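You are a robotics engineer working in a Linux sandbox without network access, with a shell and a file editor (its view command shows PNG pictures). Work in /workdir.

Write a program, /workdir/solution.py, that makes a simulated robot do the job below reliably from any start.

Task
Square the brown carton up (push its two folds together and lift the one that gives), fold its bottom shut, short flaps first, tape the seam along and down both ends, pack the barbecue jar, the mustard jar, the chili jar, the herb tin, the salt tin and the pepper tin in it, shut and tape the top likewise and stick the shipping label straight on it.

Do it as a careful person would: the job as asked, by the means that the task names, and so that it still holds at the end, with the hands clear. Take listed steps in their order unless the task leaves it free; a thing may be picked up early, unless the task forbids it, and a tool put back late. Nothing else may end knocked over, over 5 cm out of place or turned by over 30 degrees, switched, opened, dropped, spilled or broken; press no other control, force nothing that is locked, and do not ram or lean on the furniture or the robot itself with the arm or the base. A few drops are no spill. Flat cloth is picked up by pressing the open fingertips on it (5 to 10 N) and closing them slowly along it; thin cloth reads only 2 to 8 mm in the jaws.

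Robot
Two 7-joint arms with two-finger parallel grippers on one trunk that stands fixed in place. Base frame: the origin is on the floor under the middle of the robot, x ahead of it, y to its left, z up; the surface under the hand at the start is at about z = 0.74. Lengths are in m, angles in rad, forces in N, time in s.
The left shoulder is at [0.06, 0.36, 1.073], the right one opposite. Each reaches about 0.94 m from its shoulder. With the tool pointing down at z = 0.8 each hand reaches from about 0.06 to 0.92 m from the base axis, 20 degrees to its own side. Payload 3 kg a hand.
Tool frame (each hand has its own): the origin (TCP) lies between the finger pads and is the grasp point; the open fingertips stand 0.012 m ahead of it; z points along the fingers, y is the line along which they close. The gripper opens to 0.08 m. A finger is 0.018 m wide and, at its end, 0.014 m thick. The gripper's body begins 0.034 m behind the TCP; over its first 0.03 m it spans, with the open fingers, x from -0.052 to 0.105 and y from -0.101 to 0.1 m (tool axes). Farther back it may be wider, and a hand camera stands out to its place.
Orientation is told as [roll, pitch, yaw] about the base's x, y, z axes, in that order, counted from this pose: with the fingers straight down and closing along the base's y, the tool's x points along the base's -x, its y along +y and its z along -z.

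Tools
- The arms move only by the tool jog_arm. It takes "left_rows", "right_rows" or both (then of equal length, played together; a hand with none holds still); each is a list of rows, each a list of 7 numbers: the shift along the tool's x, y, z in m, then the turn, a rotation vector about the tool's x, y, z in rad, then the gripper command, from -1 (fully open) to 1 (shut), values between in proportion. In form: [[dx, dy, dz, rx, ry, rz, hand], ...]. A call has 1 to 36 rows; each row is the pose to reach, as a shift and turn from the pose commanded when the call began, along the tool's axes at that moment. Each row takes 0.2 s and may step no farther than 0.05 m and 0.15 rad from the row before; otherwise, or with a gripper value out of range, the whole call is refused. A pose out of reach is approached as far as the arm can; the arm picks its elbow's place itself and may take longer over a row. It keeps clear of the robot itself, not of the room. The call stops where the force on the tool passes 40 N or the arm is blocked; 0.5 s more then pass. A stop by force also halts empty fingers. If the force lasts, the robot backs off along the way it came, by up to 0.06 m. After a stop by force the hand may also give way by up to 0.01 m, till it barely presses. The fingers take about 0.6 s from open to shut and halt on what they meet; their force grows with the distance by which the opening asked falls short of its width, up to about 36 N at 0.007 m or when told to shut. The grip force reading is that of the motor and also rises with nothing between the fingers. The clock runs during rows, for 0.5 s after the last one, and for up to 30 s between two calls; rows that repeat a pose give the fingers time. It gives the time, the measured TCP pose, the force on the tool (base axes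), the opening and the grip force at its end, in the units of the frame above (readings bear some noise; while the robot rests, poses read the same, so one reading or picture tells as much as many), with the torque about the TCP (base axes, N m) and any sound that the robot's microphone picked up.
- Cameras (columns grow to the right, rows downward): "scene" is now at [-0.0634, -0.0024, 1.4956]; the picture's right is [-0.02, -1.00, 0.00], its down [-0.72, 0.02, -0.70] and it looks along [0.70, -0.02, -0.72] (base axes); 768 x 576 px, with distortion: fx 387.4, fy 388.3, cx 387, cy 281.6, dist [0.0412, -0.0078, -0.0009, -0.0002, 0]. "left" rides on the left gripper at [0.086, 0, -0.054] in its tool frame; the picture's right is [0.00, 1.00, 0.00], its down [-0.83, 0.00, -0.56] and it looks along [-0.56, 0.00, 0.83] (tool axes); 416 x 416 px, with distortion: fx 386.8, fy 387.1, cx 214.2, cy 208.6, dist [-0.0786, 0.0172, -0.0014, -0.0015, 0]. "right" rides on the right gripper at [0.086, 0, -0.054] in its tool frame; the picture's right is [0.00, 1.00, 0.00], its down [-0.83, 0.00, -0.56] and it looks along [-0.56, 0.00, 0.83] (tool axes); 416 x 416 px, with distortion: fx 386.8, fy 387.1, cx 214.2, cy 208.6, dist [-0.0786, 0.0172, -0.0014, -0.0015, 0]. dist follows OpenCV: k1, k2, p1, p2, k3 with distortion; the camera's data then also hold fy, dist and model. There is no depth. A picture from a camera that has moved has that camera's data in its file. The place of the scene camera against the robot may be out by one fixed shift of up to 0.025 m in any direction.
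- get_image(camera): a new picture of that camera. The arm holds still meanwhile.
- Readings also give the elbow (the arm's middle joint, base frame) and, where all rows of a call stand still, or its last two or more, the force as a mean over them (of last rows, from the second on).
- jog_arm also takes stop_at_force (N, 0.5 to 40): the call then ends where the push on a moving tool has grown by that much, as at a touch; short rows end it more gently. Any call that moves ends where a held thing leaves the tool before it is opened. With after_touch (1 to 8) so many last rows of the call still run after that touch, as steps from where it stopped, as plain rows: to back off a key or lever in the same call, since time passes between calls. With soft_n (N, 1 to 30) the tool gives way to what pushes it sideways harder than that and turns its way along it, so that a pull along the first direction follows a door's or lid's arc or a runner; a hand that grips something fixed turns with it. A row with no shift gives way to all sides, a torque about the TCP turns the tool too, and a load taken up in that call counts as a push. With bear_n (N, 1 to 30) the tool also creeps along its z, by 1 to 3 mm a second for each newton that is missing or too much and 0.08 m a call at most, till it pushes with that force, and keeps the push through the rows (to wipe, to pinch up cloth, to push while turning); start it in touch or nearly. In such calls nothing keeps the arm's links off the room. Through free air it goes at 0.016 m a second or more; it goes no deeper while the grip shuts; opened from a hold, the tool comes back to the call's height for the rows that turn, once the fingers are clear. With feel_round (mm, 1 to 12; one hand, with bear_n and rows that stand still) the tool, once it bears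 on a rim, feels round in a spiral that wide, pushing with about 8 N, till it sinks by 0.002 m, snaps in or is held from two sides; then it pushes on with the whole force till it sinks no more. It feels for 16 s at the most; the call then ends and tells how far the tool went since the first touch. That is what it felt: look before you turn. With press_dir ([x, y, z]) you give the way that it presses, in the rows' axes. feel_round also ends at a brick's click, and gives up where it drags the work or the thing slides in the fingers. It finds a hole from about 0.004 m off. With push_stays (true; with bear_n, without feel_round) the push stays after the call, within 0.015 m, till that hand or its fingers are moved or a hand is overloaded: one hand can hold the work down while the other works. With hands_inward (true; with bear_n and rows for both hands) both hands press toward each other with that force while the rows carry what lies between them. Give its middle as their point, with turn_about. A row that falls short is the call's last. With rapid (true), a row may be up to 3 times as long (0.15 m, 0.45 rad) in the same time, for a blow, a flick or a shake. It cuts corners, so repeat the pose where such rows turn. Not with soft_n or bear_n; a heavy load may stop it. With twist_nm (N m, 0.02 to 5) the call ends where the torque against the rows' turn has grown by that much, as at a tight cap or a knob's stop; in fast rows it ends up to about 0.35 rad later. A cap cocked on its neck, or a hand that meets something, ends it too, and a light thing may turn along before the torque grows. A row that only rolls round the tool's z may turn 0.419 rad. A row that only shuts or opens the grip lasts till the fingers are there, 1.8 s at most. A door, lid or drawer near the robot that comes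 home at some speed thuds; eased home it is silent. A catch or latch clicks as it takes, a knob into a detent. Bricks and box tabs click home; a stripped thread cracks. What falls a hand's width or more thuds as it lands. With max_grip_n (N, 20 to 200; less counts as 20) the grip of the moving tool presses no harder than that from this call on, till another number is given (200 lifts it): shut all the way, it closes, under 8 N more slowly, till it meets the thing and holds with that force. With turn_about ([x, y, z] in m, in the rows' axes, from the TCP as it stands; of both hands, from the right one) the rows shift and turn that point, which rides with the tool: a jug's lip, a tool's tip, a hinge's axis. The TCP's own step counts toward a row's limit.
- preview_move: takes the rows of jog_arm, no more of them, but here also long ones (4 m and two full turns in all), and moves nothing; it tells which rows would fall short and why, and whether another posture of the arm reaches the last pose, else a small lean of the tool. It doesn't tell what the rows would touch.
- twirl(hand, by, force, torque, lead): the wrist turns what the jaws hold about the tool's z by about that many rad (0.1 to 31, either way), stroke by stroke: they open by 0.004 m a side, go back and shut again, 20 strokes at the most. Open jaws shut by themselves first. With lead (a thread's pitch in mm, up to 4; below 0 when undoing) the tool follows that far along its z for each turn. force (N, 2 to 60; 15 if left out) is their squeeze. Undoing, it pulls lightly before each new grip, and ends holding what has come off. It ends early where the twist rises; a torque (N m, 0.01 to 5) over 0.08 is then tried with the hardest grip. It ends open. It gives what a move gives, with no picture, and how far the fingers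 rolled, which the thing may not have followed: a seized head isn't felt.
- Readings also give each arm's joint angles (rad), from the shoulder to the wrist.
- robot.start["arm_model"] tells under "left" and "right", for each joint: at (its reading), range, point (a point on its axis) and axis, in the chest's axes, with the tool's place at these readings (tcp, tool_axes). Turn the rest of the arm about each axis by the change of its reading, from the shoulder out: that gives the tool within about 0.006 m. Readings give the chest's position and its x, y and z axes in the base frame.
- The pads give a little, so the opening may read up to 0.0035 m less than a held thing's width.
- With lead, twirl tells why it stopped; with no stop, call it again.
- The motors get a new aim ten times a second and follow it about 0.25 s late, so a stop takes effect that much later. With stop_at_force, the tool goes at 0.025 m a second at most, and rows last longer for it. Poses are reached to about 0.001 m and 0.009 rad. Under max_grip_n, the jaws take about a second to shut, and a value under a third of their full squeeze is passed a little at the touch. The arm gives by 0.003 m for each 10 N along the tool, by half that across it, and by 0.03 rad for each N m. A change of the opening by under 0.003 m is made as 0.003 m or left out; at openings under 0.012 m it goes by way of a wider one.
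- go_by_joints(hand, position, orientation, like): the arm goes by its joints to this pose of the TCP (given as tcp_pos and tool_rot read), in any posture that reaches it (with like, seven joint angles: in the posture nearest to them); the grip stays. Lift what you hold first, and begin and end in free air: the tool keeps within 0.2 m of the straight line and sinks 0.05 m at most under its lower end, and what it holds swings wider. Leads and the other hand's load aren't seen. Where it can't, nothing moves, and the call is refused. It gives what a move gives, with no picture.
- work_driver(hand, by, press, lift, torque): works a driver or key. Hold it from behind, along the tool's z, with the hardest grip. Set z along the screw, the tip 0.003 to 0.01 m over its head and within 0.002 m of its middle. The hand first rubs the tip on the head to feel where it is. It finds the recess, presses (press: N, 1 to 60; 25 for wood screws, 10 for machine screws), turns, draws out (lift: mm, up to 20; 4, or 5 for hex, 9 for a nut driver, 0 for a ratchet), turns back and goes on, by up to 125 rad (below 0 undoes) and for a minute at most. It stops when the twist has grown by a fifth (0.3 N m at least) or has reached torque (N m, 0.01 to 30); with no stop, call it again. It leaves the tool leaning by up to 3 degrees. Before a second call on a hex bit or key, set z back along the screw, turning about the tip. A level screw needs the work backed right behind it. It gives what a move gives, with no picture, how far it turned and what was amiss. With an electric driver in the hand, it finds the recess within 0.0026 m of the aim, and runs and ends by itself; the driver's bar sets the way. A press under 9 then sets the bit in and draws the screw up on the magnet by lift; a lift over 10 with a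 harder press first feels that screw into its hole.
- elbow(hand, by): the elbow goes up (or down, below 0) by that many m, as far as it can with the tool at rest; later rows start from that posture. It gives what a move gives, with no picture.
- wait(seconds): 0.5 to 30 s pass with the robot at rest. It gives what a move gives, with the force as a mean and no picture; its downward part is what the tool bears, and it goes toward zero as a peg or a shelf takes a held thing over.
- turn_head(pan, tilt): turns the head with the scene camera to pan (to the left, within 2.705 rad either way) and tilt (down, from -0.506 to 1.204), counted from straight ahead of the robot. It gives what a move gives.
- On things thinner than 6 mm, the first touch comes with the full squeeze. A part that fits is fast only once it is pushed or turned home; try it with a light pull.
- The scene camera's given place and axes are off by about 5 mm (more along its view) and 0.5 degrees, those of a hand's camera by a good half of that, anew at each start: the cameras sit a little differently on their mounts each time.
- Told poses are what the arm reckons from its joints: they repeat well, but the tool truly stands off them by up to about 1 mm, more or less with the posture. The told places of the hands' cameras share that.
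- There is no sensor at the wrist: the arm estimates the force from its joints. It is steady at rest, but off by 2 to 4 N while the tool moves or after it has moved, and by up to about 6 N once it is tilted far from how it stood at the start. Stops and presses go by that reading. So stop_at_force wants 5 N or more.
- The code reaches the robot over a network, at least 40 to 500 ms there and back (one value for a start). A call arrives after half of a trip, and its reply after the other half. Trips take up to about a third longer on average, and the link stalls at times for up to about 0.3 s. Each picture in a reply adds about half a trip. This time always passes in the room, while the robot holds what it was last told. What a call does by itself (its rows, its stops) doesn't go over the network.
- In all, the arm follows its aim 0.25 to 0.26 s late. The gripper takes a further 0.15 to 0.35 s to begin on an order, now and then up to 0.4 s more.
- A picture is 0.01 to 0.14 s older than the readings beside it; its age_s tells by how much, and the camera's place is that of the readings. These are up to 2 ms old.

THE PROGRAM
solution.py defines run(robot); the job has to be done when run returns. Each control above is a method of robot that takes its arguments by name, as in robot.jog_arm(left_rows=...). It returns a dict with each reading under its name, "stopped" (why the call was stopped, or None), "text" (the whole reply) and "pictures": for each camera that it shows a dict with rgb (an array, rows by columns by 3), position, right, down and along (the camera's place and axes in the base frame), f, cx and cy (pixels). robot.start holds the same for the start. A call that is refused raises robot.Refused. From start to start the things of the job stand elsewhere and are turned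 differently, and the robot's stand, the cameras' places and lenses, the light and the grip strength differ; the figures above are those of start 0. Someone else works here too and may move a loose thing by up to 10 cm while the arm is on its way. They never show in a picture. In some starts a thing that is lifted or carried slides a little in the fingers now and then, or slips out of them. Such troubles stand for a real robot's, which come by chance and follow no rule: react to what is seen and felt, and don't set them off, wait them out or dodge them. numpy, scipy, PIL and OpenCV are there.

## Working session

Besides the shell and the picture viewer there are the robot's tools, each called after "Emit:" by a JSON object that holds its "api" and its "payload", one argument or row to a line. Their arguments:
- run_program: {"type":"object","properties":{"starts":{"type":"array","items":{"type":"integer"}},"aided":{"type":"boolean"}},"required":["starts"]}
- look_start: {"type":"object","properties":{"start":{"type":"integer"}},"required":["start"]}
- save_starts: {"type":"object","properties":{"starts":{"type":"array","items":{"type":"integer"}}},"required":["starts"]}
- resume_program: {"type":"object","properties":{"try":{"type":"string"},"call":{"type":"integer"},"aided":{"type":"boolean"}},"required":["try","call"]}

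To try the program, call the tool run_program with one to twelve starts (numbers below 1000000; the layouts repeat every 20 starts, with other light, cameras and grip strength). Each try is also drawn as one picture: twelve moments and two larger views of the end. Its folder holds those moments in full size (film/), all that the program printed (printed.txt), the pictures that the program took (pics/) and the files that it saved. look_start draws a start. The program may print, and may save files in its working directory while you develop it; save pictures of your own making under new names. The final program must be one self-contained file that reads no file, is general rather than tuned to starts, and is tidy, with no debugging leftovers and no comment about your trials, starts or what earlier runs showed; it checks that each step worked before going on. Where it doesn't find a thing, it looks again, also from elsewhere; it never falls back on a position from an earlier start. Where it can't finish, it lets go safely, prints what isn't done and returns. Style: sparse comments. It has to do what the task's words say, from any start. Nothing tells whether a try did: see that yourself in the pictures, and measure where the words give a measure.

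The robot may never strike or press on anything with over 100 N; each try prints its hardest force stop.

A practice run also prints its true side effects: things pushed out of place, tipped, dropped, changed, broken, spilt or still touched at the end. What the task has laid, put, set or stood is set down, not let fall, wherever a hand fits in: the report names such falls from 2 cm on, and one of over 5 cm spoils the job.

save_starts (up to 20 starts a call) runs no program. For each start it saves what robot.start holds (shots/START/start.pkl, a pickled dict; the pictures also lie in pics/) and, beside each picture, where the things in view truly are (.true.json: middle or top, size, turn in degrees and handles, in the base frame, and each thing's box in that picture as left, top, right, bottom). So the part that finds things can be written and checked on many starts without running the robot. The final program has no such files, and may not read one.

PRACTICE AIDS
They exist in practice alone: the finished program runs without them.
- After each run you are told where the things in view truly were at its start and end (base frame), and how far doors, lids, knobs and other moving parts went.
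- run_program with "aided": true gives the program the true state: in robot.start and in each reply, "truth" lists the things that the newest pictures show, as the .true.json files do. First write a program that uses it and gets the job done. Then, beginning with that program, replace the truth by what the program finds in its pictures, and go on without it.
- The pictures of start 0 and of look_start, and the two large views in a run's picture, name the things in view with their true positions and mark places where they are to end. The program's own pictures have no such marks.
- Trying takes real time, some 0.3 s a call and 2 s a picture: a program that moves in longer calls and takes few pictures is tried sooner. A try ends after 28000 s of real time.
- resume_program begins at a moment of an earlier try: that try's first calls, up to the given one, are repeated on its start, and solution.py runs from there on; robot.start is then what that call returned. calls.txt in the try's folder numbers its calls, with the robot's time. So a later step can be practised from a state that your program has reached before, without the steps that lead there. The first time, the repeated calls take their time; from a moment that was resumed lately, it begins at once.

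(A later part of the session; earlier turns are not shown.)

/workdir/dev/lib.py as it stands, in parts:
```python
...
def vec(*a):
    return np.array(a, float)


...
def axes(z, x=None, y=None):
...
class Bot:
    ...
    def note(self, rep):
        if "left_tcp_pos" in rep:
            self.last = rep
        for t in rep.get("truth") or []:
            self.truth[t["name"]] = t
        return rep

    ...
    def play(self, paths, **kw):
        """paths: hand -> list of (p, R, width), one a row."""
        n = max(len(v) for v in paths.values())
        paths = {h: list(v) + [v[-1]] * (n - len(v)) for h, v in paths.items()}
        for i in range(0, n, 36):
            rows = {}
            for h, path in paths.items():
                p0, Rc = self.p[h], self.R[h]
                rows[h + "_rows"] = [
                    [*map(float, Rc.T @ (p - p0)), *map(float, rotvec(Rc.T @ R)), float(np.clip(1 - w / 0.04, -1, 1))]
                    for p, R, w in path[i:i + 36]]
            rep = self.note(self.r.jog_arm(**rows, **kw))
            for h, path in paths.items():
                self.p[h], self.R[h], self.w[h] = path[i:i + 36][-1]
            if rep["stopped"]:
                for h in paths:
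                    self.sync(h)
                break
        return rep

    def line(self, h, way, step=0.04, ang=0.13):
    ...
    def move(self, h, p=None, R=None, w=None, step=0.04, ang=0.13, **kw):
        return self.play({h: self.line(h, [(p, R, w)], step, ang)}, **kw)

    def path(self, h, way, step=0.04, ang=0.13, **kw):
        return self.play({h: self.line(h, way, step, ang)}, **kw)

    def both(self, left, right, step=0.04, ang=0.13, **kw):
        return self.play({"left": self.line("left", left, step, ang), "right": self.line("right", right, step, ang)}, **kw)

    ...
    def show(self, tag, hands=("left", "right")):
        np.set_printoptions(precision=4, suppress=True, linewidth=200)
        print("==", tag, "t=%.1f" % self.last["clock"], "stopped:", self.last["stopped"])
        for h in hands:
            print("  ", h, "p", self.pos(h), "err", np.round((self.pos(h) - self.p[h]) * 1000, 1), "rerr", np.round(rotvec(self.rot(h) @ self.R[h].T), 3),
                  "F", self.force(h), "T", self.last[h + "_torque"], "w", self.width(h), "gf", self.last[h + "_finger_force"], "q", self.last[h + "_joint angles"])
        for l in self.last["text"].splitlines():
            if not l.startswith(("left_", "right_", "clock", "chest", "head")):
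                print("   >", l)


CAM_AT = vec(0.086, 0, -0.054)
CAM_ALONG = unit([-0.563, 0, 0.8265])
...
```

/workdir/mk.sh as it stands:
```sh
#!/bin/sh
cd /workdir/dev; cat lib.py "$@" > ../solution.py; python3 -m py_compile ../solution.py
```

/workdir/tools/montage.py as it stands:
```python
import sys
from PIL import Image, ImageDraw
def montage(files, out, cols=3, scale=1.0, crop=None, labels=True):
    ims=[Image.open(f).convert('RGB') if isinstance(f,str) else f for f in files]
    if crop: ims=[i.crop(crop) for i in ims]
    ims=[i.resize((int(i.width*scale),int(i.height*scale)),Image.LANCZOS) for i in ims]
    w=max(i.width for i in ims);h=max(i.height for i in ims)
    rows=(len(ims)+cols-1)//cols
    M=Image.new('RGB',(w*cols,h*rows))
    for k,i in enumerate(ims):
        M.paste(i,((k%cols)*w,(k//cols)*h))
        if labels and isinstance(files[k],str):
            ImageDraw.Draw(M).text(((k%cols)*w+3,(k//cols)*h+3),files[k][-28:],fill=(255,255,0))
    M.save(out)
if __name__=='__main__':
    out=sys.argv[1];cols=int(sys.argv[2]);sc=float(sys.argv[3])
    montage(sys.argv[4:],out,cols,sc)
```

Emit:
{"api": "run_program", "payload": {
  "starts": [3],
  "aided": true
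}}

```text
start 3: the program ran to its end; ended at 38 s after 27 calls; force stops 0; side effects: none; picture: runs/004_start3/film.png
truly, at the start (base frame, m): barbecue jar middle [0.417, 0.307, 0.777], turned 112.0 degrees; brown carton inside top [0.54, 0.135, 0.828], turned -90.0 degrees; mustard jar middle [0.588, 0.349, 0.777], turned -132.0 degrees; chili jar middle [0.678, 0.365, 0.777], turned 127.0 degrees; herb tin middle [0.502, 0.483, 0.769], turned -10.0 degrees; salt tin middle [0.583, 0.492, 0.769], turned 86.0 degrees; pepper tin middle [0.663, 0.483, 0.769], turned -163.0 degrees; shipping label middle [0.66, -0.41, 0.815], turned -90.0 degrees; brown carton back bottom flap middle [0.491, -0.035, 0.752], turned to 0.0 degrees (shut 90.0, open 0.0); brown carton back wall middle [0.585, -0.035, 0.752], turned to 178.0 degrees (shut 90.0, open 0.0); brown carton front bottom flap middle [0.491, 0.135, 0.742], turned to 0.0 degrees (shut 90.0, open 0.0); brown carton back top flap middle [0.679, -0.035, 0.752], turned to 0.0 degrees (shut 90.0, open 0.0); brown carton left bottom flap middle [0.495, 0.17, 0.749], turned to 0.0 degrees (shut 90.0, open 0.0); brown carton left wall middle [0.585, 0.17, 0.749], turned to 2.0 degrees (shut 90.0, open 0.0); brown carton front top flap middle [0.679, 0.135, 0.742], turned to 0.0 degrees (shut 90.0, open 0.0); brown carton left top flap middle [0.675, 0.17, 0.749], turned to 0.0 degrees (shut 90.0, open 0.0)
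truly, at the end (base frame, m): barbecue jar middle [0.417, 0.307, 0.777], turned 112.0 degrees; brown carton inside top [0.54, 0.135, 0.828], turned -90.0 degrees; mustard jar middle [0.588, 0.349, 0.777], turned -132.0 degrees; chili jar middle [0.678, 0.365, 0.777], turned 127.0 degrees; herb tin middle [0.502, 0.483, 0.769], turned -10.0 degrees; salt tin middle [0.583, 0.492, 0.769], turned 86.0 degrees; pepper tin middle [0.663, 0.483, 0.769], turned -163.0 degrees; shipping label middle [0.66, -0.41, 0.815], turned -90.0 degrees; red tape gun middle [0.584, -0.261, 0.769], turned 10.0 degrees; label feeder middle [0.686, -0.41, 0.777], turned -90.0 degrees; brown carton right top flap middle [0.675, -0.07, 0.745], turned to -0.0 degrees (shut 90.0, open 0.0); brown carton back top flap middle [0.679, -0.035, 0.752], turned to 0.0 degrees (shut 90.0, open 0.0); brown carton right wall middle [0.585, -0.07, 0.745], turned to 2.0 degrees (shut 90.0, open 0.0); brown carton back wall middle [0.585, -0.035, 0.752], turned to 178.0 degrees (shut 90.0, open 0.0); brown carton right bottom flap middle [0.495, -0.07, 0.745], turned to -0.0 degrees (shut 90.0, open 0.0); brown carton left bottom flap middle [0.495, 0.17, 0.749], turned to 0.0 degrees (shut 90.0, open 0.0)
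truly, parts that move: brown carton back bottom flap turns from 90 (shut) to 0 (open) degrees: 0 at the start, 0 to 0 on the way, 0 at the end; brown carton back wall turns from 90 (shut) to 0 (open) degrees: 178 at the start, 178 to 178 on the way, 178 at the end; brown carton front bottom flap turns from 90 (shut) to 0 (open) degrees: 0 at the start, 0 to 0 on the way, 0 at the end; brown carton back top flap turns from 90 (shut) to 0 (open) degrees: 0 at the start, 0 to 0 on the way, 0 at the end; brown carton left bottom flap turns from 90 (shut) to 0 (open) degrees: 0 at the start, 0 to 0 on the way, 0 at the end; brown carton left wall turns from 90 (shut) to 0 (open) degrees: 2 at the start, 2 to 2 on the way, 2 at the end; brown carton front top flap turns from 90 (shut) to 0 (open) degrees: 0 at the start, 0 to 0 on the way, 0 at the end; brown carton left top flap turns from 90 (shut) to 0 (open) degrees: 0 at the start, 0 to 0 on the way, 0 at the end
52, 0.131, 2.136, 0.134]
   > right hand out of reach, approached as far as the arm can: row 4 (row 4: the arm is stretched; short by 0.013 m and 0.0 rad)
   > right joints allow a turn about the tool's z of: [1.92, -3.84]
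== gun t=31.3 stopped: None
   right p [ 0.7127 -0.2613  1.0088] err [ -7.3 -35.  160. ] rerr [0.696 0.701 1.453] F [-0.4  0.1 -0.3] T [0.12, 0.06, 0.18] w 0.08 gf 0.1 q [0.136, 1.11, -0.049, 0.443, 0.12, 2.18, 0.143]
   > right hand out of reach, approached as far as the arm can: row 1 (row 1: the arm is stretched; short by 0.029 m and 0.0 rad)
   > right joints allow a turn about the tool's z of: [1.92, -3.84]
== gun t=32.7 stopped: None
   right p [ 0.7121 -0.2614  1.0098] err [ 127.1 -208.4   68.6] rerr [0.801 0.805 1.415] F [ 0.   0.3 -0.4] T [0.1, 0.08, 0.06] w 0.08 gf 0.0 q [0.136, 1.1, -0.045, 0.459, 0.117, 2.176, 0.141]
   > right hand out of reach, approached as far as the arm can: row 1 (row 1: the arm is stretched; short by 0.037 m and 0.0 rad)
   > right joints allow a turn about the tool's z of: [1.92, -3.84]
== gun t=34.3 stopped: None
   right p [ 0.7122 -0.2615  1.0098] err [ -7.8  39.3 143.5] rerr [-0.617  0.613 -1.484] F [ 0.1  0.1 -0.4] T [0.12, 0.08, 0.05] w 0.08 gf 0.2 q [0.136, 1.1, -0.045, 0.459, 0.117, 2.176, 0.141]
   > right hand out of reach, approached as far as the arm can: row 1 (row 1: the arm is stretched; short by 0.029 m and 0.0 rad)
   > right joints allow a turn about the tool's z of: [1.92, -3.84]
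== gun t=35.9 stopped: None
   right p [ 0.7119 -0.2618  1.0104] err [126.9 182.2  42.9] rerr [-0.701  0.697 -1.458] F [ 0.  -0.1  0. ] T [0.05, 0.04, 0.03] w 0.08 gf 0.0 q [0.133, 1.134, -0.04, 0.396, 0.115, 2.204, 0.145]
   > right hand out of reach, approached as far as the arm can: row 1 (row 1: the arm is stretched; short by 0.033 m and 0.0 rad)
   > right joints allow a turn about the tool's z of: [1.92, -3.84]
== gun t=37.3 stopped: None
   right p [ 0.712  -0.2619  1.0107] err [-95.6  -0.9 183.6] rerr [-0.003 -0.591 -0.001] F [ 0.6 -0.8 -0.1] T [0.11, 0.1, -0.03] w 0.08 gf 0.1 q [0.131, 1.133, -0.04, 0.394, 0.115, 2.204, 0.145]
   > right hand out of reach, approached as far as the arm can: row 1 (row 1: the arm is stretched; short by 0.032 m and 0.0 rad)
   > right joints allow a turn about the tool's z of: [1.92, -3.84]
{'name': 'red tape gun', 'centre': [0.584, -0.261, 0.769], 'size': [0.307, 0.125, 0.058], 'yaw': 10.0, 'tilt': 0, 'foot_top_z': [0.74, 0.798], 'handles': [[0.495, -0.294, 0.769]]}
```

```bash
cd /workdir; ls runs; ls runs/004*/pics | grep png | tr '\n' ' '
```

```text
002_start1
003_start0
004_start3
000_left.png 000_right.png 000_scene.png 004_left.png 006_left.png 009_left.png 011_left.png 014_left.png 019_right.png 022_right.png 024_right.png 026_right.png 028_right.png 031_right.png 033_right.png 
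```

```bash
cd /workdir; cat > tools/cam.py <<'E'
import json, numpy as np, cv2
from PIL import Image
def load(path):
    c=json.load(open(path.replace('.png','.json')))
    c={k:(np.array(v) if isinstance(v,list) else v) for k,v in c.items()}
    c['rgb']=np.array(Image.open(path).convert('RGB'))
    return c
def K(c): return np.array([[c['f'],0,c['cx']],[0,c.get('fy',c['f']),c['cy']],[0,0,1]])
def proj(c,P):
    P=np.atleast_2d(P)-c['position']; Q=np.c_[P@c['right'],P@c['down'],P@c['along']]
    return cv2.projectPoints(Q.reshape(-1,1,3),np.zeros(3),np.zeros(3),K(c),np.array(c['dist'],float))[0].reshape(-1,2)
def ray(c,uv):
    n=cv2.undistortPoints(np.array(uv,float).reshape(-1,1,2),K(c),np.array(c['dist'],float)).reshape(-1,2)
    return n[:,:1]*c['right']+n[:,1:]*c['down']+c['along']
def onplane(c,uv,z,n=(0,0,1)):
    n=np.array(n,float); d=ray(c,uv); t=(z-c['position']@n)/(d@n); return c['position']+d*t[:,None]
def rectify(c,o,ex,ey,xr,yr,res=0.0005,grid=0.01):
    """plane view: ex to the right, ey up"""
    o,ex,ey=map(lambda a:np.array(a,float),(o,ex,ey))
    xs=np.arange(xr[0],xr[1],res); ys=np.arange(yr[1],yr[0],-res)
    gx,gy=np.meshgrid(xs,ys); P=o+gx.reshape(-1,1)*ex+gy.reshape(-1,1)*ey
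    uv=proj(c,P).reshape(len(ys),len(xs),2).astype(np.float32)
    im=cv2.remap(c['rgb'],uv[...,0],uv[...,1],cv2.INTER_CUBIC)
    if grid:
        ov=im.copy()
        for k in range(int(np.ceil(xr[0]/grid)),int(xr[1]/grid)+1):
            u=int(round((k*grid-xr[0])/res)); cv2.line(ov,(u,0),(u,len(ys)),(255,0,0) if k==0 else (0,255,255) if k%5==0 else (0,120,255),1)
        for k in range(int(np.ceil(yr[0]/grid)),int(yr[1]/grid)+1):
            u=int(round((yr[1]-k*grid)/res)); cv2.line(ov,(0,u),(len(xs),u),(255,0,0) if k==0 else (0,255,255) if k%5==0 else (0,120,255),1)
        im=cv2.addWeighted(im,0.7,ov,0.3,0)
    return Image.fromarray(im)
E
python3 - <<'E'
import sys; sys.path.insert(0,'tools')
from montage import montage
from cam import *
d='runs/004_start3/pics/'
o=(0.5,-0.12,1.0)
ims=[rectify(load(d+f'{i:03d}_left.png'),o,(-1,0,0),(0,0,1),(-0.15,0.15),(-0.05,0.25)) for i in (4,6)]
ims+=[rectify(load(d+f'{i:03d}_left.png'),o,(-1,0,0),(0,0,1),(-0.075,0.075),(-0.04,0.11),0.00025) for i in (9,11,14)]
ims+=[Image.open(d+'019_right.png').rotate(180).resize((600,600))]
montage(ims,'v/a.png',3,1)
E
```

```text
(no output)
```

View /workdir/v/a.png

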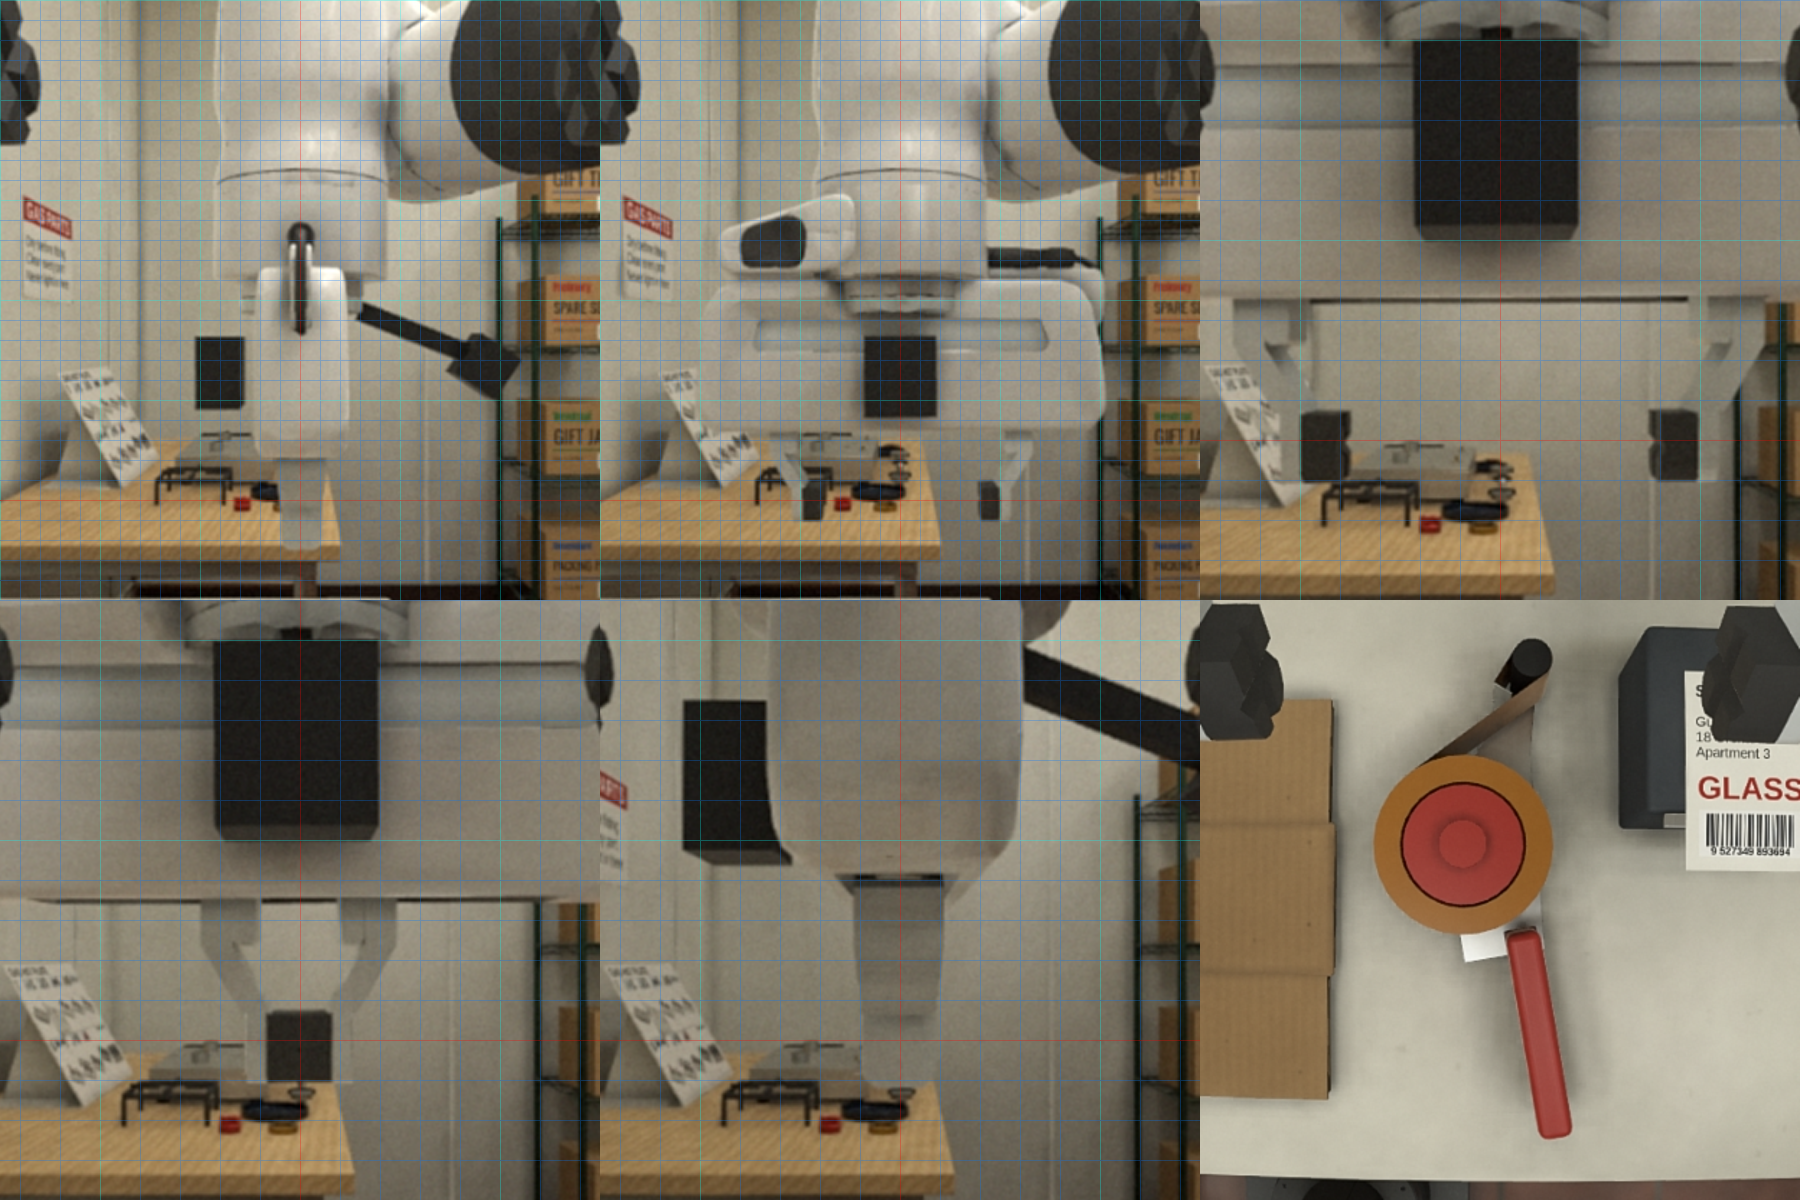

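```bash
cd /workdir
python3 - <<'E'
import json,pickle,numpy as np,sys
sys.path.insert(0,'tools')
from cam import *
from montage import montage
ims=[]
for i in range(20):
    th={}
    for c in ['scene','left','right']:
        for t in json.load(open(f'/workdir/shots/{i}/pics/000_{c}.true.json'))['things']: th[t['name']]=t
    ins=th['brown carton inside']; a=np.radians(ins['yaw']); u=np.array([np.cos(a),np.sin(a)]); v=np.array([-u[1],u[0]])
    C=np.array(ins['top'][:2])+0.045*v
    L=C-0.12*u
    f=lambda p:(round(float((np.array(p[:2])-L)@u),3),round(float((np.array(p[:2])-L)@v),3))
    print(i,np.round(L,3),ins['yaw'],sorted([f(th[n]['centre']) for n in th if 'jar' in n or 'tin' in n],key=lambda p:-p[0])[:4],'gun',f(th['red tape gun']['centre']) if 'red tape gun' in th else None,'leaf',f(th['leaflet']['centre']) if 'leaflet' in th else None)
    ims.append(rectify(load(f'shots/{i}/pics/000_scene.png'),(0,0,0.745),(0,-1,0),(1,0,0),(-0.75,0.85),(0.1,1.1),0.0035,0.1))
montage(ims,'v/a.png',4,1)
E
```

```text
0 [0.454 0.189] -61.0 [(0.2, 0.207), (-0.043, 0.323), (-0.061, 0.046), (-0.094, 0.163)] gun (0.495, -0.136) leaf None
1 [0.557 0.158] -84.0 [(0.049, 0.211), (-0.039, -0.118), (-0.05, 0.059), (-0.086, -0.033)] gun None leaf None
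2 [0.535 0.255] -90.0 [(0.133, 0.185), (-0.062, 0.135), (-0.08, -0.017), (-0.159, 0.19)] gun None leaf None
3 [0.585 0.255] -90.0 [(-0.052, -0.168), (-0.094, 0.003), (-0.11, 0.093), (-0.228, -0.083)] gun None leaf None
4 [0.585 0.155] -90.0 [(0.19, 0.187), (0.02, 0.183), (-0.126, -0.003), (-0.144, 0.131)] gun (0.516, -0.001) leaf None
5 [0.485 0.105] -90.0 [(0.042, 0.188), (-0.085, 0.154), (-0.113, 0.001), (-0.162, 0.081)] gun None leaf None
6 [0.694 0.119] -98.0 [(-0.074, -0.109), (-0.092, -0.213), (-0.116, 0.116), (-0.169, -0.071)] gun None leaf None
7 [0.635 0.155] -90.0 [(0.115, 0.189), (-0.053, -0.16), (-0.057, 0.153), (-0.175, -0.144)] gun None leaf None
8 [0.433 0.095] -79.0 [(0.148, 0.213), (-0.093, 0.063), (-0.108, 0.151), (-0.134, 0.233)] gun (0.487, 0.022) leaf (0.261, 0.387)
9 [0.485 0.042] -102.0 [(-0.044, -0.152), (-0.074, 0.044), (-0.09, -0.052), (-0.213, -0.099)] gun None leaf (0.09, 0.368)
10 [0.585 0.205] -90.0 [(-0.055, 0.112), (-0.068, -0.152), (-0.07, -0.005), (-0.149, -0.062)] gun None leaf None
11 [0.387 0.08 ] -75.0 [(-0.017, 0.175), (-0.08, 0.062), (-0.086, -0.067), (-0.114, 0.218)] gun None leaf (0.272, 0.334)
12 [0.464 0.09 ] -83.0 [(-0.044, 0.243), (-0.081, 0.12), (-0.083, -0.055), (-0.157, 0.032)] gun (0.486, 0.066) leaf None
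13 [0.535 0.155] -90.0 [(0.117, 0.17), (-0.034, 0.176), (-0.07, -0.005), (-0.122, -0.104)] gun (0.516, -0.001) leaf None
14 [0.585 0.105] -90.0 [(-0.07, 0.09), (-0.113, -0.119), (-0.164, 0.041), (-0.169, 0.135)] gun (0.516, -0.001) leaf None
15 [0.438 0.232] -84.0 [(0.056, 0.212), (-0.07, 0.141), (-0.087, -0.043), (-0.143, 0.065)] gun None leaf (0.226, 0.376)
16 [0.585 0.105] -90.0 [(-0.05, 0.19), (-0.079, 0.009), (-0.109, -0.089), (-0.154, 0.095)] gun None leaf None
17 [0.49  0.193] -98.0 [(-0.07, 0.016), (-0.079, -0.099), (-0.118, 0.207), (-0.133, -0.194)] gun None leaf None
18 [0.485 0.255] -90.0 [(-0.035, -0.014), (-0.038, -0.109), (-0.079, 0.171), (-0.162, -0.167)] gun None leaf None
19 [0.44  0.166] -73.0 [(0.055, 0.253), (-0.026, 0.322), (-0.065, 0.083), (-0.067, 0.249)] gun (0.5, 0.017) leaf (0.246, 0.431)
```

View /workdir/v/a.png

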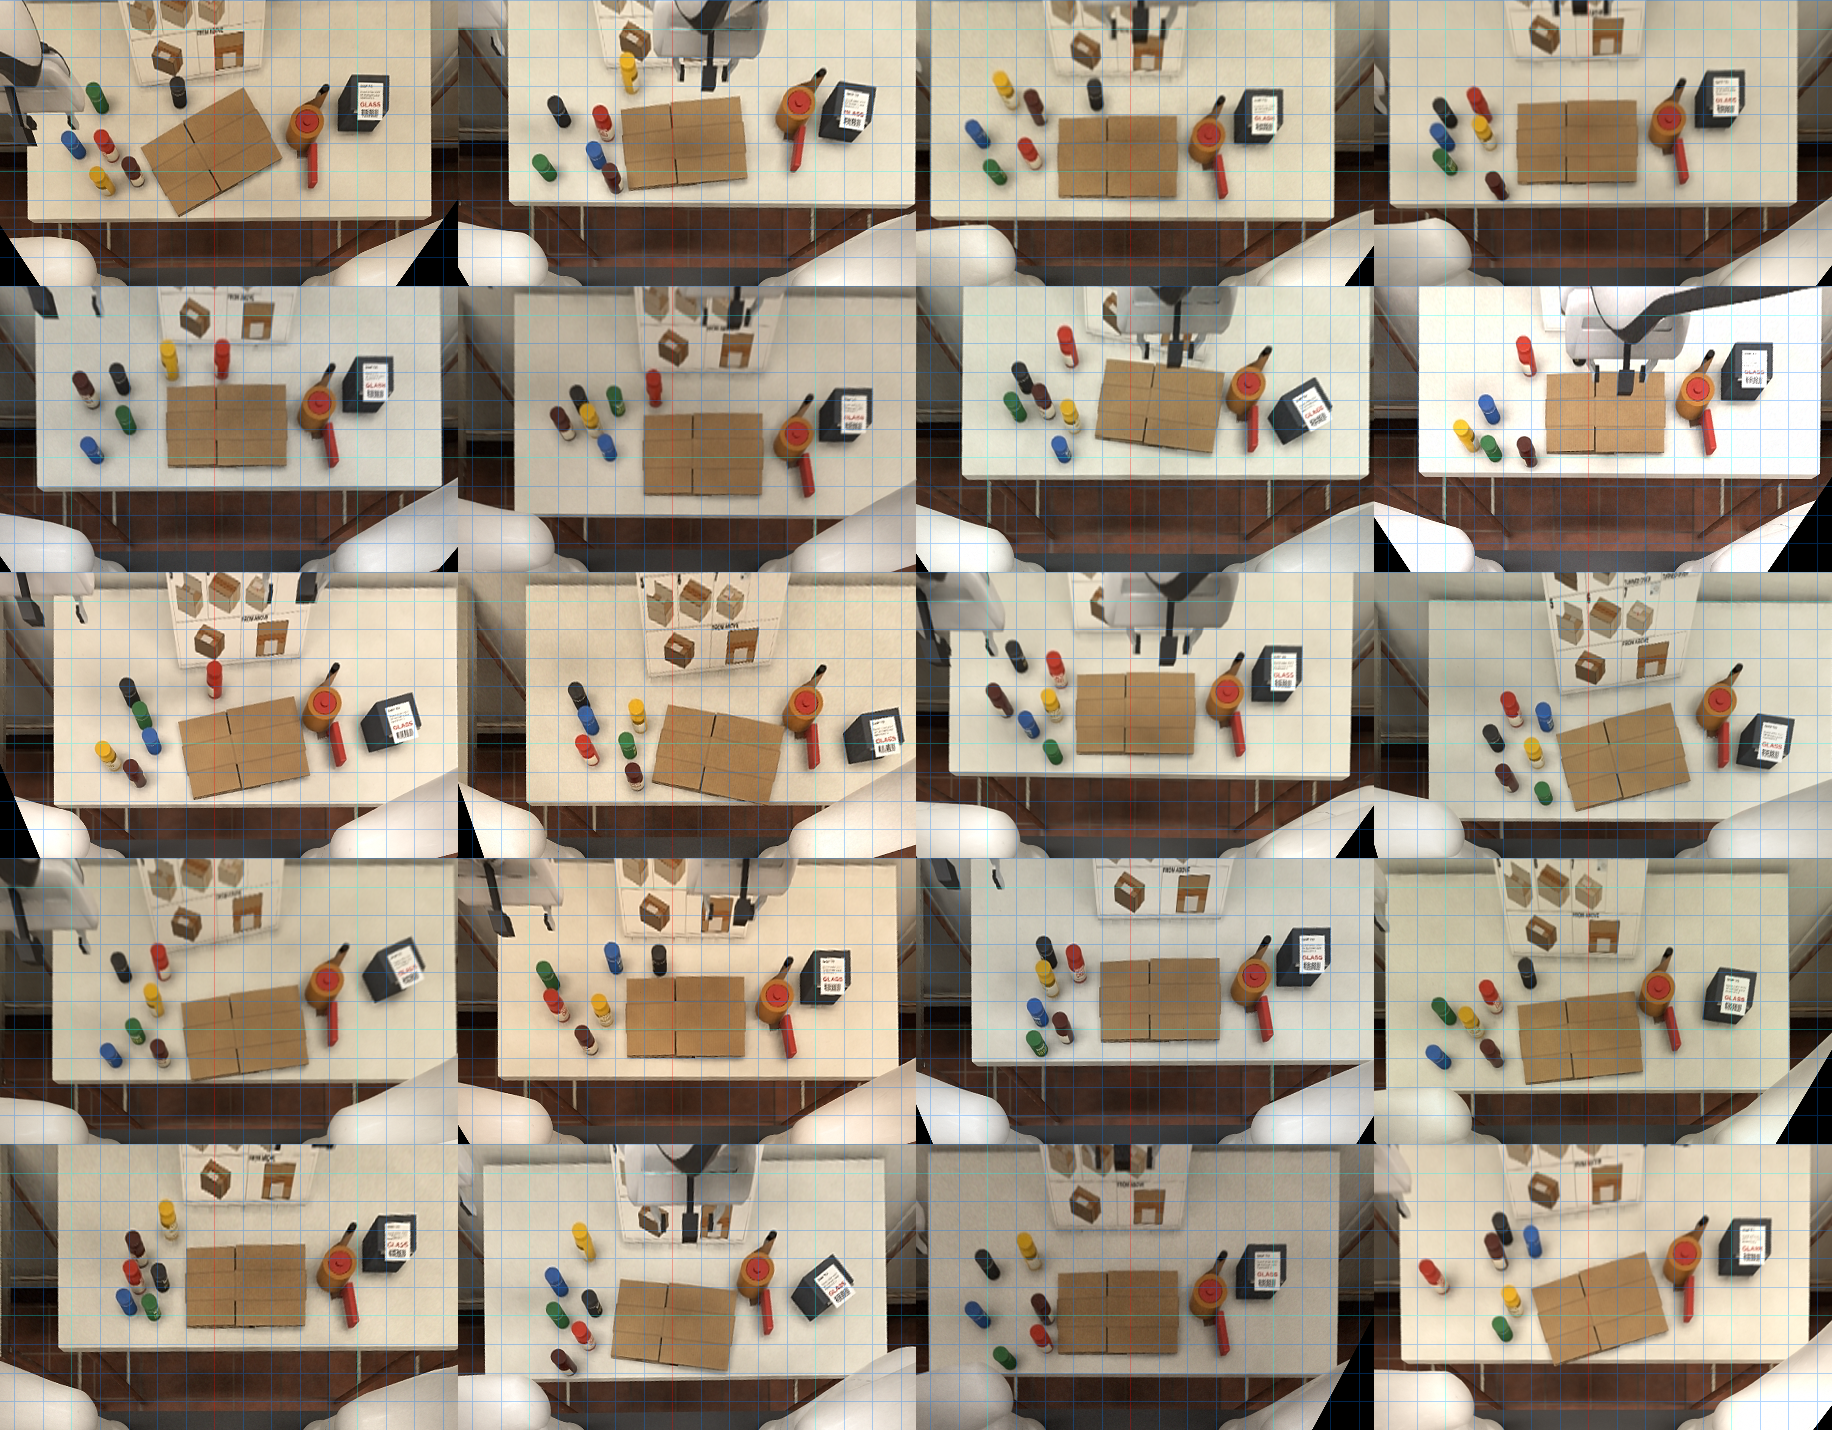

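```bash
cd /workdir; python3 - <<'E'
s=open('dev/lib.py').read()
s=s.replace('''            if rep["stopped"]:
                for h in paths:''','''            if rep["stopped"] or "out of reach" in rep["text"]:
                rep["stopped"] = rep["stopped"] or "out of reach"
                for h in paths:''')
s=s.replace('''            if not l.startswith(("left_", "right_", "clock", "chest", "head")):''','''            if not l.startswith(("left_", "right_", "clock", "chest", "head")) and "joints allow" not in l:''')
s=s.replace('''CAM_AT =''','''    def state(self, tag, cam="scene"):
        rep = self.note(self.r.get_image(camera=cam))
        out = []
        for t in rep.get("truth") or []:
            n = t["name"].replace("brown carton ", "")
            if "now" in t:
                out.append("%s=%g" % ("".join(w[0] for w in n.split()) if "flap" in n else n.replace(" wall", "W"), t["now"]))
            elif n in ("brown carton", "inside", "red tape gun") or not ("jar" in n or "tin" in n or "label" in n or "leaflet" in n):
                out.append("%s %s y%s t%s" % (n, t.get("centre", t.get("top")), t.get("yaw"), t.get("tilt")))
        print("##", tag, "n=%s" % getattr(self.r, "_n", "?"), "t=%.1f" % self.last["clock"], "; ".join(sorted(out)))


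CAM_AT =''')
open('dev/lib.py','w').write(s)
E
cat > dev/e3.py <<'E'
def run(robot):
    b = Bot(robot)
    ins = b.truth["brown carton inside"]; a = np.radians(ins["yaw"])
    u = vec(np.cos(a), np.sin(a), 0); v = np.cross(Z, u)
    L = vec(*ins["top"][:2], 0.74) + 0.045 * v - 0.12 * u
    RL, RR = axes(-Z, x=-u), axes(-Z, x=u)
    pl, pr = L - u * 0.018 + Z * 0.0135, L + u * 0.43 + Z * 0.0135
    b.both([(pl + Z * 0.15, RL, 0.05), (pl + Z * 0.02,)], [(pr + Z * 0.15, RR, 0.05), (pr + Z * 0.02,)]); b.show("above")
    b.both([(pl,)], [(pr,)], step=0.01); b.show("down")
    b.state("down")
    b.both([(pl + u * 0.012,)], [(pr - u * 0.012,)], step=0.002, stop_at_force=7); b.show("squeeze")
    b.state("sq")
    p0 = b.p["right"].copy()
    def at(th):
        return p0 + u * 0.17 * (np.cos(th) - np.cos(0.035)) + Z * 0.17 * (np.sin(th) - np.sin(0.035))
    prev = 2
    for deg in (10, 20, 35, 48):
        b.play({"right": [(at(np.radians(d)), RR, 0.05) for d in np.arange(prev + 1, deg + 0.1, 1.0)]}); b.show("arc %d" % deg)
        prev = deg
        b.state("arc")
    b.move("right", b.p["right"] + u * 0.08, step=0.01); b.state("released")
    b.note(robot.wait(seconds=5)); b.state("released")
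E
./mk.sh e3.py
```

```text
(no output)
```

Emit:
{"api": "run_program", "payload": {
  "starts": [4],
  "aided": true
}}

```text
start 4: the program ran to its end; ended at 27 s after 17 calls; force stops 1, the hardest at 43 N; side effects: none; picture: runs/005_start4/film.png
truly, at the start (base frame, m): brown carton middle [0.585, 0.035, 0.742], turned -90.0 degrees; barbecue jar middle [0.671, 0.405, 0.777], turned -100.0 degrees; brown carton inside top [0.54, 0.035, 0.828], turned -90.0 degrees; mustard jar middle [0.768, 0.135, 0.777], turned 111.0 degrees; chili jar middle [0.772, -0.035, 0.777], turned 102.0 degrees; herb tin middle [0.582, 0.281, 0.769], turned 166.0 degrees; salt tin middle [0.483, 0.392, 0.769], turned 5.0 degrees; pepper tin middle [0.716, 0.299, 0.769], turned 125.0 degrees; shipping label middle [0.66, -0.51, 0.815], turned -90.0 degrees; brown carton back wall middle [0.585, -0.135, 0.752], turned to 178.0 degrees (shut 90.0, open 0.0); brown carton back bottom flap middle [0.491, -0.135, 0.752], turned to 0.0 degrees (shut 90.0, open 0.0); brown carton back top flap middle [0.679, -0.135, 0.752], turned to 0.0 degrees (shut 90.0, open 0.0); brown carton right bottom flap middle [0.495, -0.17, 0.745], turned to -0.0 degrees (shut 90.0, open 0.0); red tape gun middle [0.584, -0.361, 0.769], turned 10.0 degrees; brown carton left wall middle [0.585, 0.07, 0.749], turned to 2.0 degrees (shut 90.0, open 0.0); brown carton front bottom flap middle [0.491, 0.035, 0.742], turned to 0.0 degrees (shut 90.0, open 0.0)
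truly, at the end (base frame, m): brown carton middle [0.587, 0.045, 0.742], turned -90.0 degrees; barbecue jar middle [0.671, 0.405, 0.777], turned -100.0 degrees; brown carton inside top [0.542, 0.045, 0.829], turned -90.0 degrees; mustard jar middle [0.768, 0.135, 0.777], turned 111.0 degrees; chili jar middle [0.772, -0.035, 0.777], turned 102.0 degrees; herb tin middle [0.582, 0.281, 0.769], turned 166.0 degrees; salt tin middle [0.483, 0.392, 0.769], turned 5.0 degrees; pepper tin middle [0.716, 0.299, 0.769], turned 125.0 degrees; shipping label middle [0.66, -0.51, 0.815], turned -90.0 degrees; brown carton left wall middle [0.587, 0.08, 0.749], turned to 2.0 degrees (shut 90.0, open 0.0); red tape gun middle [0.584, -0.365, 0.769], turned 9.0 degrees; brown carton left bottom flap middle [0.497, 0.08, 0.749], turned to 0.2 degrees (shut 90.0, open 0.0); brown carton left top flap middle [0.677, 0.081, 0.749], turned to 0.2 degrees (shut 90.0, open 0.0); brown carton front bottom flap middle [0.493, 0.045, 0.742], turned to -0.0 degrees (shut 90.0, open 0.0); brown carton front top flap middle [0.681, 0.046, 0.742], turned to -0.0 degrees (shut 90.0, open 0.0); brown carton right wall middle [0.588, -0.16, 0.745], turned to 2.0 degrees (shut 90.0, open 0.0)
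truly, parts that move: brown carton back wall turns from 90 (shut) to 0 (open) degrees: 178 at the start, 177.9 to 178 on the way, 178 at the end; brown carton back bottom flap turns from 90 (shut) to 0 (open) degrees: 0 at the start, 0 to 0 on the way, 0 at the end; brown carton back top flap turns from 90 (shut) to 0 (open) degrees: 0 at the start, 0 to 0 on the way, 0 at the end; brown carton right bottom flap turns from 90 (shut) to 0 (open) degrees: -0 at the start, -0.1 to -0 on the way, -0.1 at the end; brown carton left wall turns from 90 (shut) to 0 (open) degrees: 2 at the start, 2 to 2.1 on the way, 2 at the end; brown carton front bottom flap turns from 90 (shut) to 0 (open) degrees: 0 at the start, 0 to 0 on the way, -0 at the end; brown carton left top flap turns from 90 (shut) to 0 (open) degrees: 0 at the start, 0 to 0.2 on the way, 0.2 at the end; brown carton left bottom flap turns from 90 (shut) to 0 (open) degrees: 0 at the start, 0 to 0.2 on the way, 0.2 at the end
.004] F [-1.1 10.7  1.7] T [-0.04, 0.1, -0.08] w 0.0501 gf 0.1 q [0.241, 0.616, 0.099, 2.135, -0.159, 0.4, -1.1]
   right p [ 0.5853 -0.2572  0.8054] err [ 0.3 -4.3 -0.3] rerr [-0.004 -0.     0.002] F [ -0.5 -11.   -0.1] T [-0.37, 0.0, 0.04] w 0.0501 gf 0.1 q [0.133, 0.438, 0.056, 2.262, -0.065, 0.443, -1.332]
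## arc n=10 t=12.4 backW=178; brown carton [0.585, 0.038, 0.757] y-90.0 t7; fbf=0; inside [0.541, 0.049, 0.843] y-90.0 tNone; lbf=0; leftW=2; ltf=0; rbf=-0; red tape gun [0.584, -0.365, 0.769] y9.0 t0
== arc 35 t=16.2 stopped: None
   left p [0.5853 0.1709 0.7532] err [ 0.3  9.9 -0.3] rerr [0.009 0.002 0.005] F [-2.2 21.5  3.4] T [0.14, -0.16, -0.23] w 0.0501 gf 0.6 q [0.237, 0.614, 0.094, 2.136, -0.161, 0.401, -1.103]
   right p [ 0.5867 -0.2428  0.8468] err [  1.7 -10.4   1.7] rerr [-0.004 -0.     0.002] F [ -2.8 -25.1   6.1] T [-0.25, -0.08, 0.28] w 0.0501 gf 0.2 q [0.143, 0.349, 0.073, 2.258, -0.056, 0.538, -1.311]
## arc n=12 t=16.2 backW=177.9; brown carton [0.586, 0.045, 0.77] y-90.0 t14; fbf=0; inside [0.542, 0.066, 0.855] y-90.0 tNone; lbf=0; leftW=2.1; ltf=0; rbf=-0; red tape gun [0.584, -0.365, 0.769] y9.0 t0
== arc 48 t=19.1 stopped: stopped in row 11 (right hand): the force on the tool passed its limit at 43 N (the readings are from after the stop); the commanded pose is now the measured one
   left p [0.5859 0.177  0.7534] err [ 0.9 16.  -0.1] rerr [0.017 0.002 0.006] F [-3.   3.3  1.2] T [0.04, -0.33, -0.2] w 0.0501 gf 0.0 q [0.234, 0.613, 0.087, 2.142, -0.168, 0.403, -1.105]
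   right p [ 0.5873 -0.2322  0.8709] err [0. 0. 0.] rerr [0. 0. 0.] F [-0.8 -3.7  2.1] T [-0.43, 0.04, 0.17] w 0.0501 gf 0.4 q [0.152, 0.302, 0.084, 2.246, -0.052, 0.599, -1.297]
   > stops so far: 1, the hardest at 43 N
   > stopped in row 11 (right hand): the force on the tool passed its limit at 43 N (the readings are from after the stop); the commanded pose is now the measured one
## arc n=14 t=19.1 backW=177.9; brown carton [0.587, 0.052, 0.776] y-90.0 t17; fbf=0; ftf=0; inside [0.542, 0.077, 0.859] y-90.0 tNone; lbf=0; leftW=2.1; ltf=0; rbf=-0
## released n=16 t=21.4 backW=178; brown carton [0.587, 0.045, 0.742] y-90.0 t0; fbf=-0; ftf=-0; inside [0.542, 0.045, 0.829] y-90.0 tNone; lbf=0.2; leftW=2; ltf=0.2; red tape gun [0.584, -0.365, 0.769] y9.0 t0
## released n=18 t=27.2 backW=178; brown carton [0.587, 0.045, 0.742] y-90.0 t0; fbf=-0; ftf=-0; inside [0.542, 0.045, 0.829] y-90.0 tNone; lbf=0.2; leftW=2; ltf=0.2; red tape gun [0.584, -0.365, 0.769] y9.0 t0
```

```bash
cd /workdir; cat > tools/last.sh <<'E'
#!/bin/sh
d=$(ls -d /workdir/runs/* | tail -1); echo $d; sed -e 's/ q \[.*//' $d/printed.txt | cut -c1-260
E
chmod +x tools/last.sh; tools/last.sh
cat > tools/pics.py <<'E'
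import sys,glob,os
sys.path.insert(0,'/workdir/tools')
from montage import montage
from PIL import Image, ImageDraw
import argparse
ap=argparse.ArgumentParser(); ap.add_argument('-r',default=None); ap.add_argument('-c',type=int,default=4); ap.add_argument('-s',type=float,default=1.0)
ap.add_argument('-n',default=None); ap.add_argument('-o',default='/workdir/v/a.png'); ap.add_argument('--crop',default='180,100,600,440'); ap.add_argument('--cam',default='')
a=ap.parse_args()
d=sorted(glob.glob('/workdir/runs/*'))[-1] if a.r is None else glob.glob('/workdir/runs/%s*'%a.r)[0]
fs=[f for f in sorted(glob.glob(d+'/pics/*.png'),key=lambda f:int(os.path.basename(f).split('_')[0])) if not os.path.basename(f).startswith('000') and a.cam in os.path.basename(f)]
if a.n: fs=eval('fs[%s]'%a.n) if ':' in a.n else [fs[int(k)] for k in a.n.split(',')]
ims=[]
for f in fs:
    im=Image.open(f).convert('RGB')
    im=im.crop(tuple(map(int,a.crop.split(',')))) if 'scene' in f else im.rotate(180)
    ImageDraw.Draw(im).text((2,2),os.path.basename(f)[:-4],fill=(255,0,0)); ims.append(im)
montage(ims,a.o,min(a.c,len(ims)),a.s); print(len(ims),'pics')
E
python3 tools/pics.py
```

```text
/workdir/runs/005_start4
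== above t=4.0 stopped: None
   left p [0.5849 0.1727 0.7736] err [-0.1 -0.3  0.1] rerr [0.    0.    0.002] F [-0.2  0.3 -0.2] T [-0.1, 0.05, 0.02] w 0.0501 gf 0.0
   right p [ 0.586  -0.275   0.7741] err [1.  0.  0.6] rerr [0.002 0.002 0.   ] F [-0.1 -0.2  1.8] T [-0.23, 0.1, 0.0] w 0.0501 gf 0.0
== down t=5.2 stopped: None
   left p [0.585  0.1726 0.7539] err [-0.  -0.4  0.4] rerr [0.    0.    0.002] F [-1.4 -0.2 -0.2] T [-0.07, -0.21, 0.11] w 0.0501 gf 0.0
   right p [ 0.5868 -0.2745  0.7556] err [1.8 0.5 2.1] rerr [ 0.    -0.004  0.003] F [-3.   0.9  5.1] T [-0.21, -0.57, 0.15] w 0.0501 gf 0.0
## down n=4 t=5.2 backW=178; brown carton [0.585, 0.035, 0.742] y-90.0 t0; ftf=0; inside [0.54, 0.035, 0.828] y-90.0 tNone; lbf=0; leftW=2; ltf=0; rbf=-0; red tape gun [0.583, -0.361, 0.771] y9.0 t5
== squeeze t=7.3 stopped: None
   left p [0.5843 0.1626 0.7536] err [-0.7  1.6  0.1] rerr [0.002 0.    0.002] F [-0.6  3.7  0.7] T [-0.1, 0.11, -0.03] w 0.0501 gf 0.1
   right p [ 0.5857 -0.2641  0.7533] err [ 0.7 -1.1 -0.2] rerr [-0.002 -0.002  0.002] F [-1.7 -2.8 -0.2] T [-0.24, -0.22, 0.14] w 0.0501 gf 0.1
## sq n=6 t=7.3 backW=178; brown carton [0.585, 0.034, 0.742] y-90.0 t0; btf=0; inside [0.54, 0.034, 0.828] y-90.0 tNone; lbf=0; leftW=2; ltf=0; rbf=-0; red tape gun [0.584, -0.365, 0.769] y9.0 t0
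== arc 10 t=9.7 stopped: None
   left p [0.5845 0.1636 0.7536] err [-0.5  2.6  0.1] rerr [0.002 0.    0.002] F [-1.2  6.   1.5] T [-0.07, 0.09, -0.07] w 0.0501 gf 0.2
   right p [ 0.5849 -0.2622  0.7764] err [-0.1 -1.7 -0.7] rerr [-0.004 -0.     0.   ] F [ 0.5 -6.2 -1.5] T [-0.39, -0.12, 0.13] w 0.0501 gf 0.2
## arc n=8 t=9.7 backW=178; brown carton [0.585, 0.035, 0.748] y-90.0 t3; fbf=0; inside [0.54, 0.04, 0.835] y-90.0 tNone; lbf=0; leftW=2; ltf=0; rbf=-0; red tape gun [0.584, -0.365, 0.769] y9.0 t0
== arc 20 t=12.4 stopped: None
   left p [0.5844 0.1658 0.7533] err [-0.6  4.8 -0.2] rerr [0.005 0.002 0.004] F [-1.1 10.7  1.7] T [-0.04, 0.1, -0.08] w 0.0501 gf 0.1
   right p [ 0.5853 -0.2572  0.8054] err [ 0.3 -4.3 -0.3] rerr [-0.004 -0.     0.002] F [ -0.5 -11.   -0.1] T [-0.37, 0.0, 0.04] w 0.0501 gf 0.1
## arc n=10 t=12.4 backW=178; brown carton [0.585, 0.038, 0.757] y-90.0 t7; fbf=0; inside [0.541, 0.049, 0.843] y-90.0 tNone; lbf=0; leftW=2; ltf=0; rbf=-0; red tape gun [0.584, -0.365, 0.769] y9.0 t0
== arc 35 t=16.2 stopped: None
   left p [0.5853 0.1709 0.7532] err [ 0.3  9.9 -0.3] rerr [0.009 0.002 0.005] F [-2.2 21.5  3.4] T [0.14, -0.16, -0.23] w 0.0501 gf 0.6
   right p [ 0.5867 -0.2428  0.8468] err [  1.7 -10.4   1.7] rerr [-0.004 -0.     0.002] F [ -2.8 -25.1   6.1] T [-0.25, -0.08, 0.28] w 0.0501 gf 0.2
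## arc n=12 t=16.2 backW=177.9; brown carton [0.586, 0.045, 0.77] y-90.0 t14; fbf=0; inside [0.542, 0.066, 0.855] y-90.0 tNone; lbf=0; leftW=2.1; ltf=0; rbf=-0; red tape gun [0.584, -0.365, 0.769] y9.0 t0
== arc 48 t=19.1 stopped: stopped in row 11 (right hand): the force on the tool passed its limit at 43 N (the readings are from after the stop); the commanded pose is now the measured one
   left p [0.5859 0.177  0.7534] err [ 0.9 16.  -0.1] rerr [0.017 0.002 0.006] F [-3.   3.3  1.2] T [0.04, -0.33, -0.2] w 0.0501 gf 0.0
   right p [ 0.5873 -0.2322  0.8709] err [0. 0. 0.] rerr [0. 0. 0.] F [-0.8 -3.7  2.1] T [-0.43, 0.04, 0.17] w 0.0501 gf 0.4
   > stops so far: 1, the hardest at 43 N
   > stopped in row 11 (right hand): the force on the tool passed its limit at 43 N (the readings are from after the stop); the commanded pose is now the measured one
## arc n=14 t=19.1 backW=177.9; brown carton [0.587, 0.052, 0.776] y-90.0 t17; fbf=0; ftf=0; inside [0.542, 0.077, 0.859] y-90.0 tNone; lbf=0; leftW=2.1; ltf=0; rbf=-0
## released n=16 t=21.4 backW=178; brown carton [0.587, 0.045, 0.742] y-90.0 t0; fbf=-0; ftf=-0; inside [0.542, 0.045, 0.829] y-90.0 tNone; lbf=0.2; leftW=2; ltf=0.2; red tape gun [0.584, -0.365, 0.769] y9.0 t0
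## released n=18 t=27.2 backW=178; brown carton [0.587, 0.045, 0.742] y-90.0 t0; fbf=-0; ftf=-0; inside [0.542, 0.045, 0.829] y-90.0 tNone; lbf=0.2; leftW=2; ltf=0.2; red tape gun [0.584, -0.365, 0.769] y9.0 t0
8 pics
```

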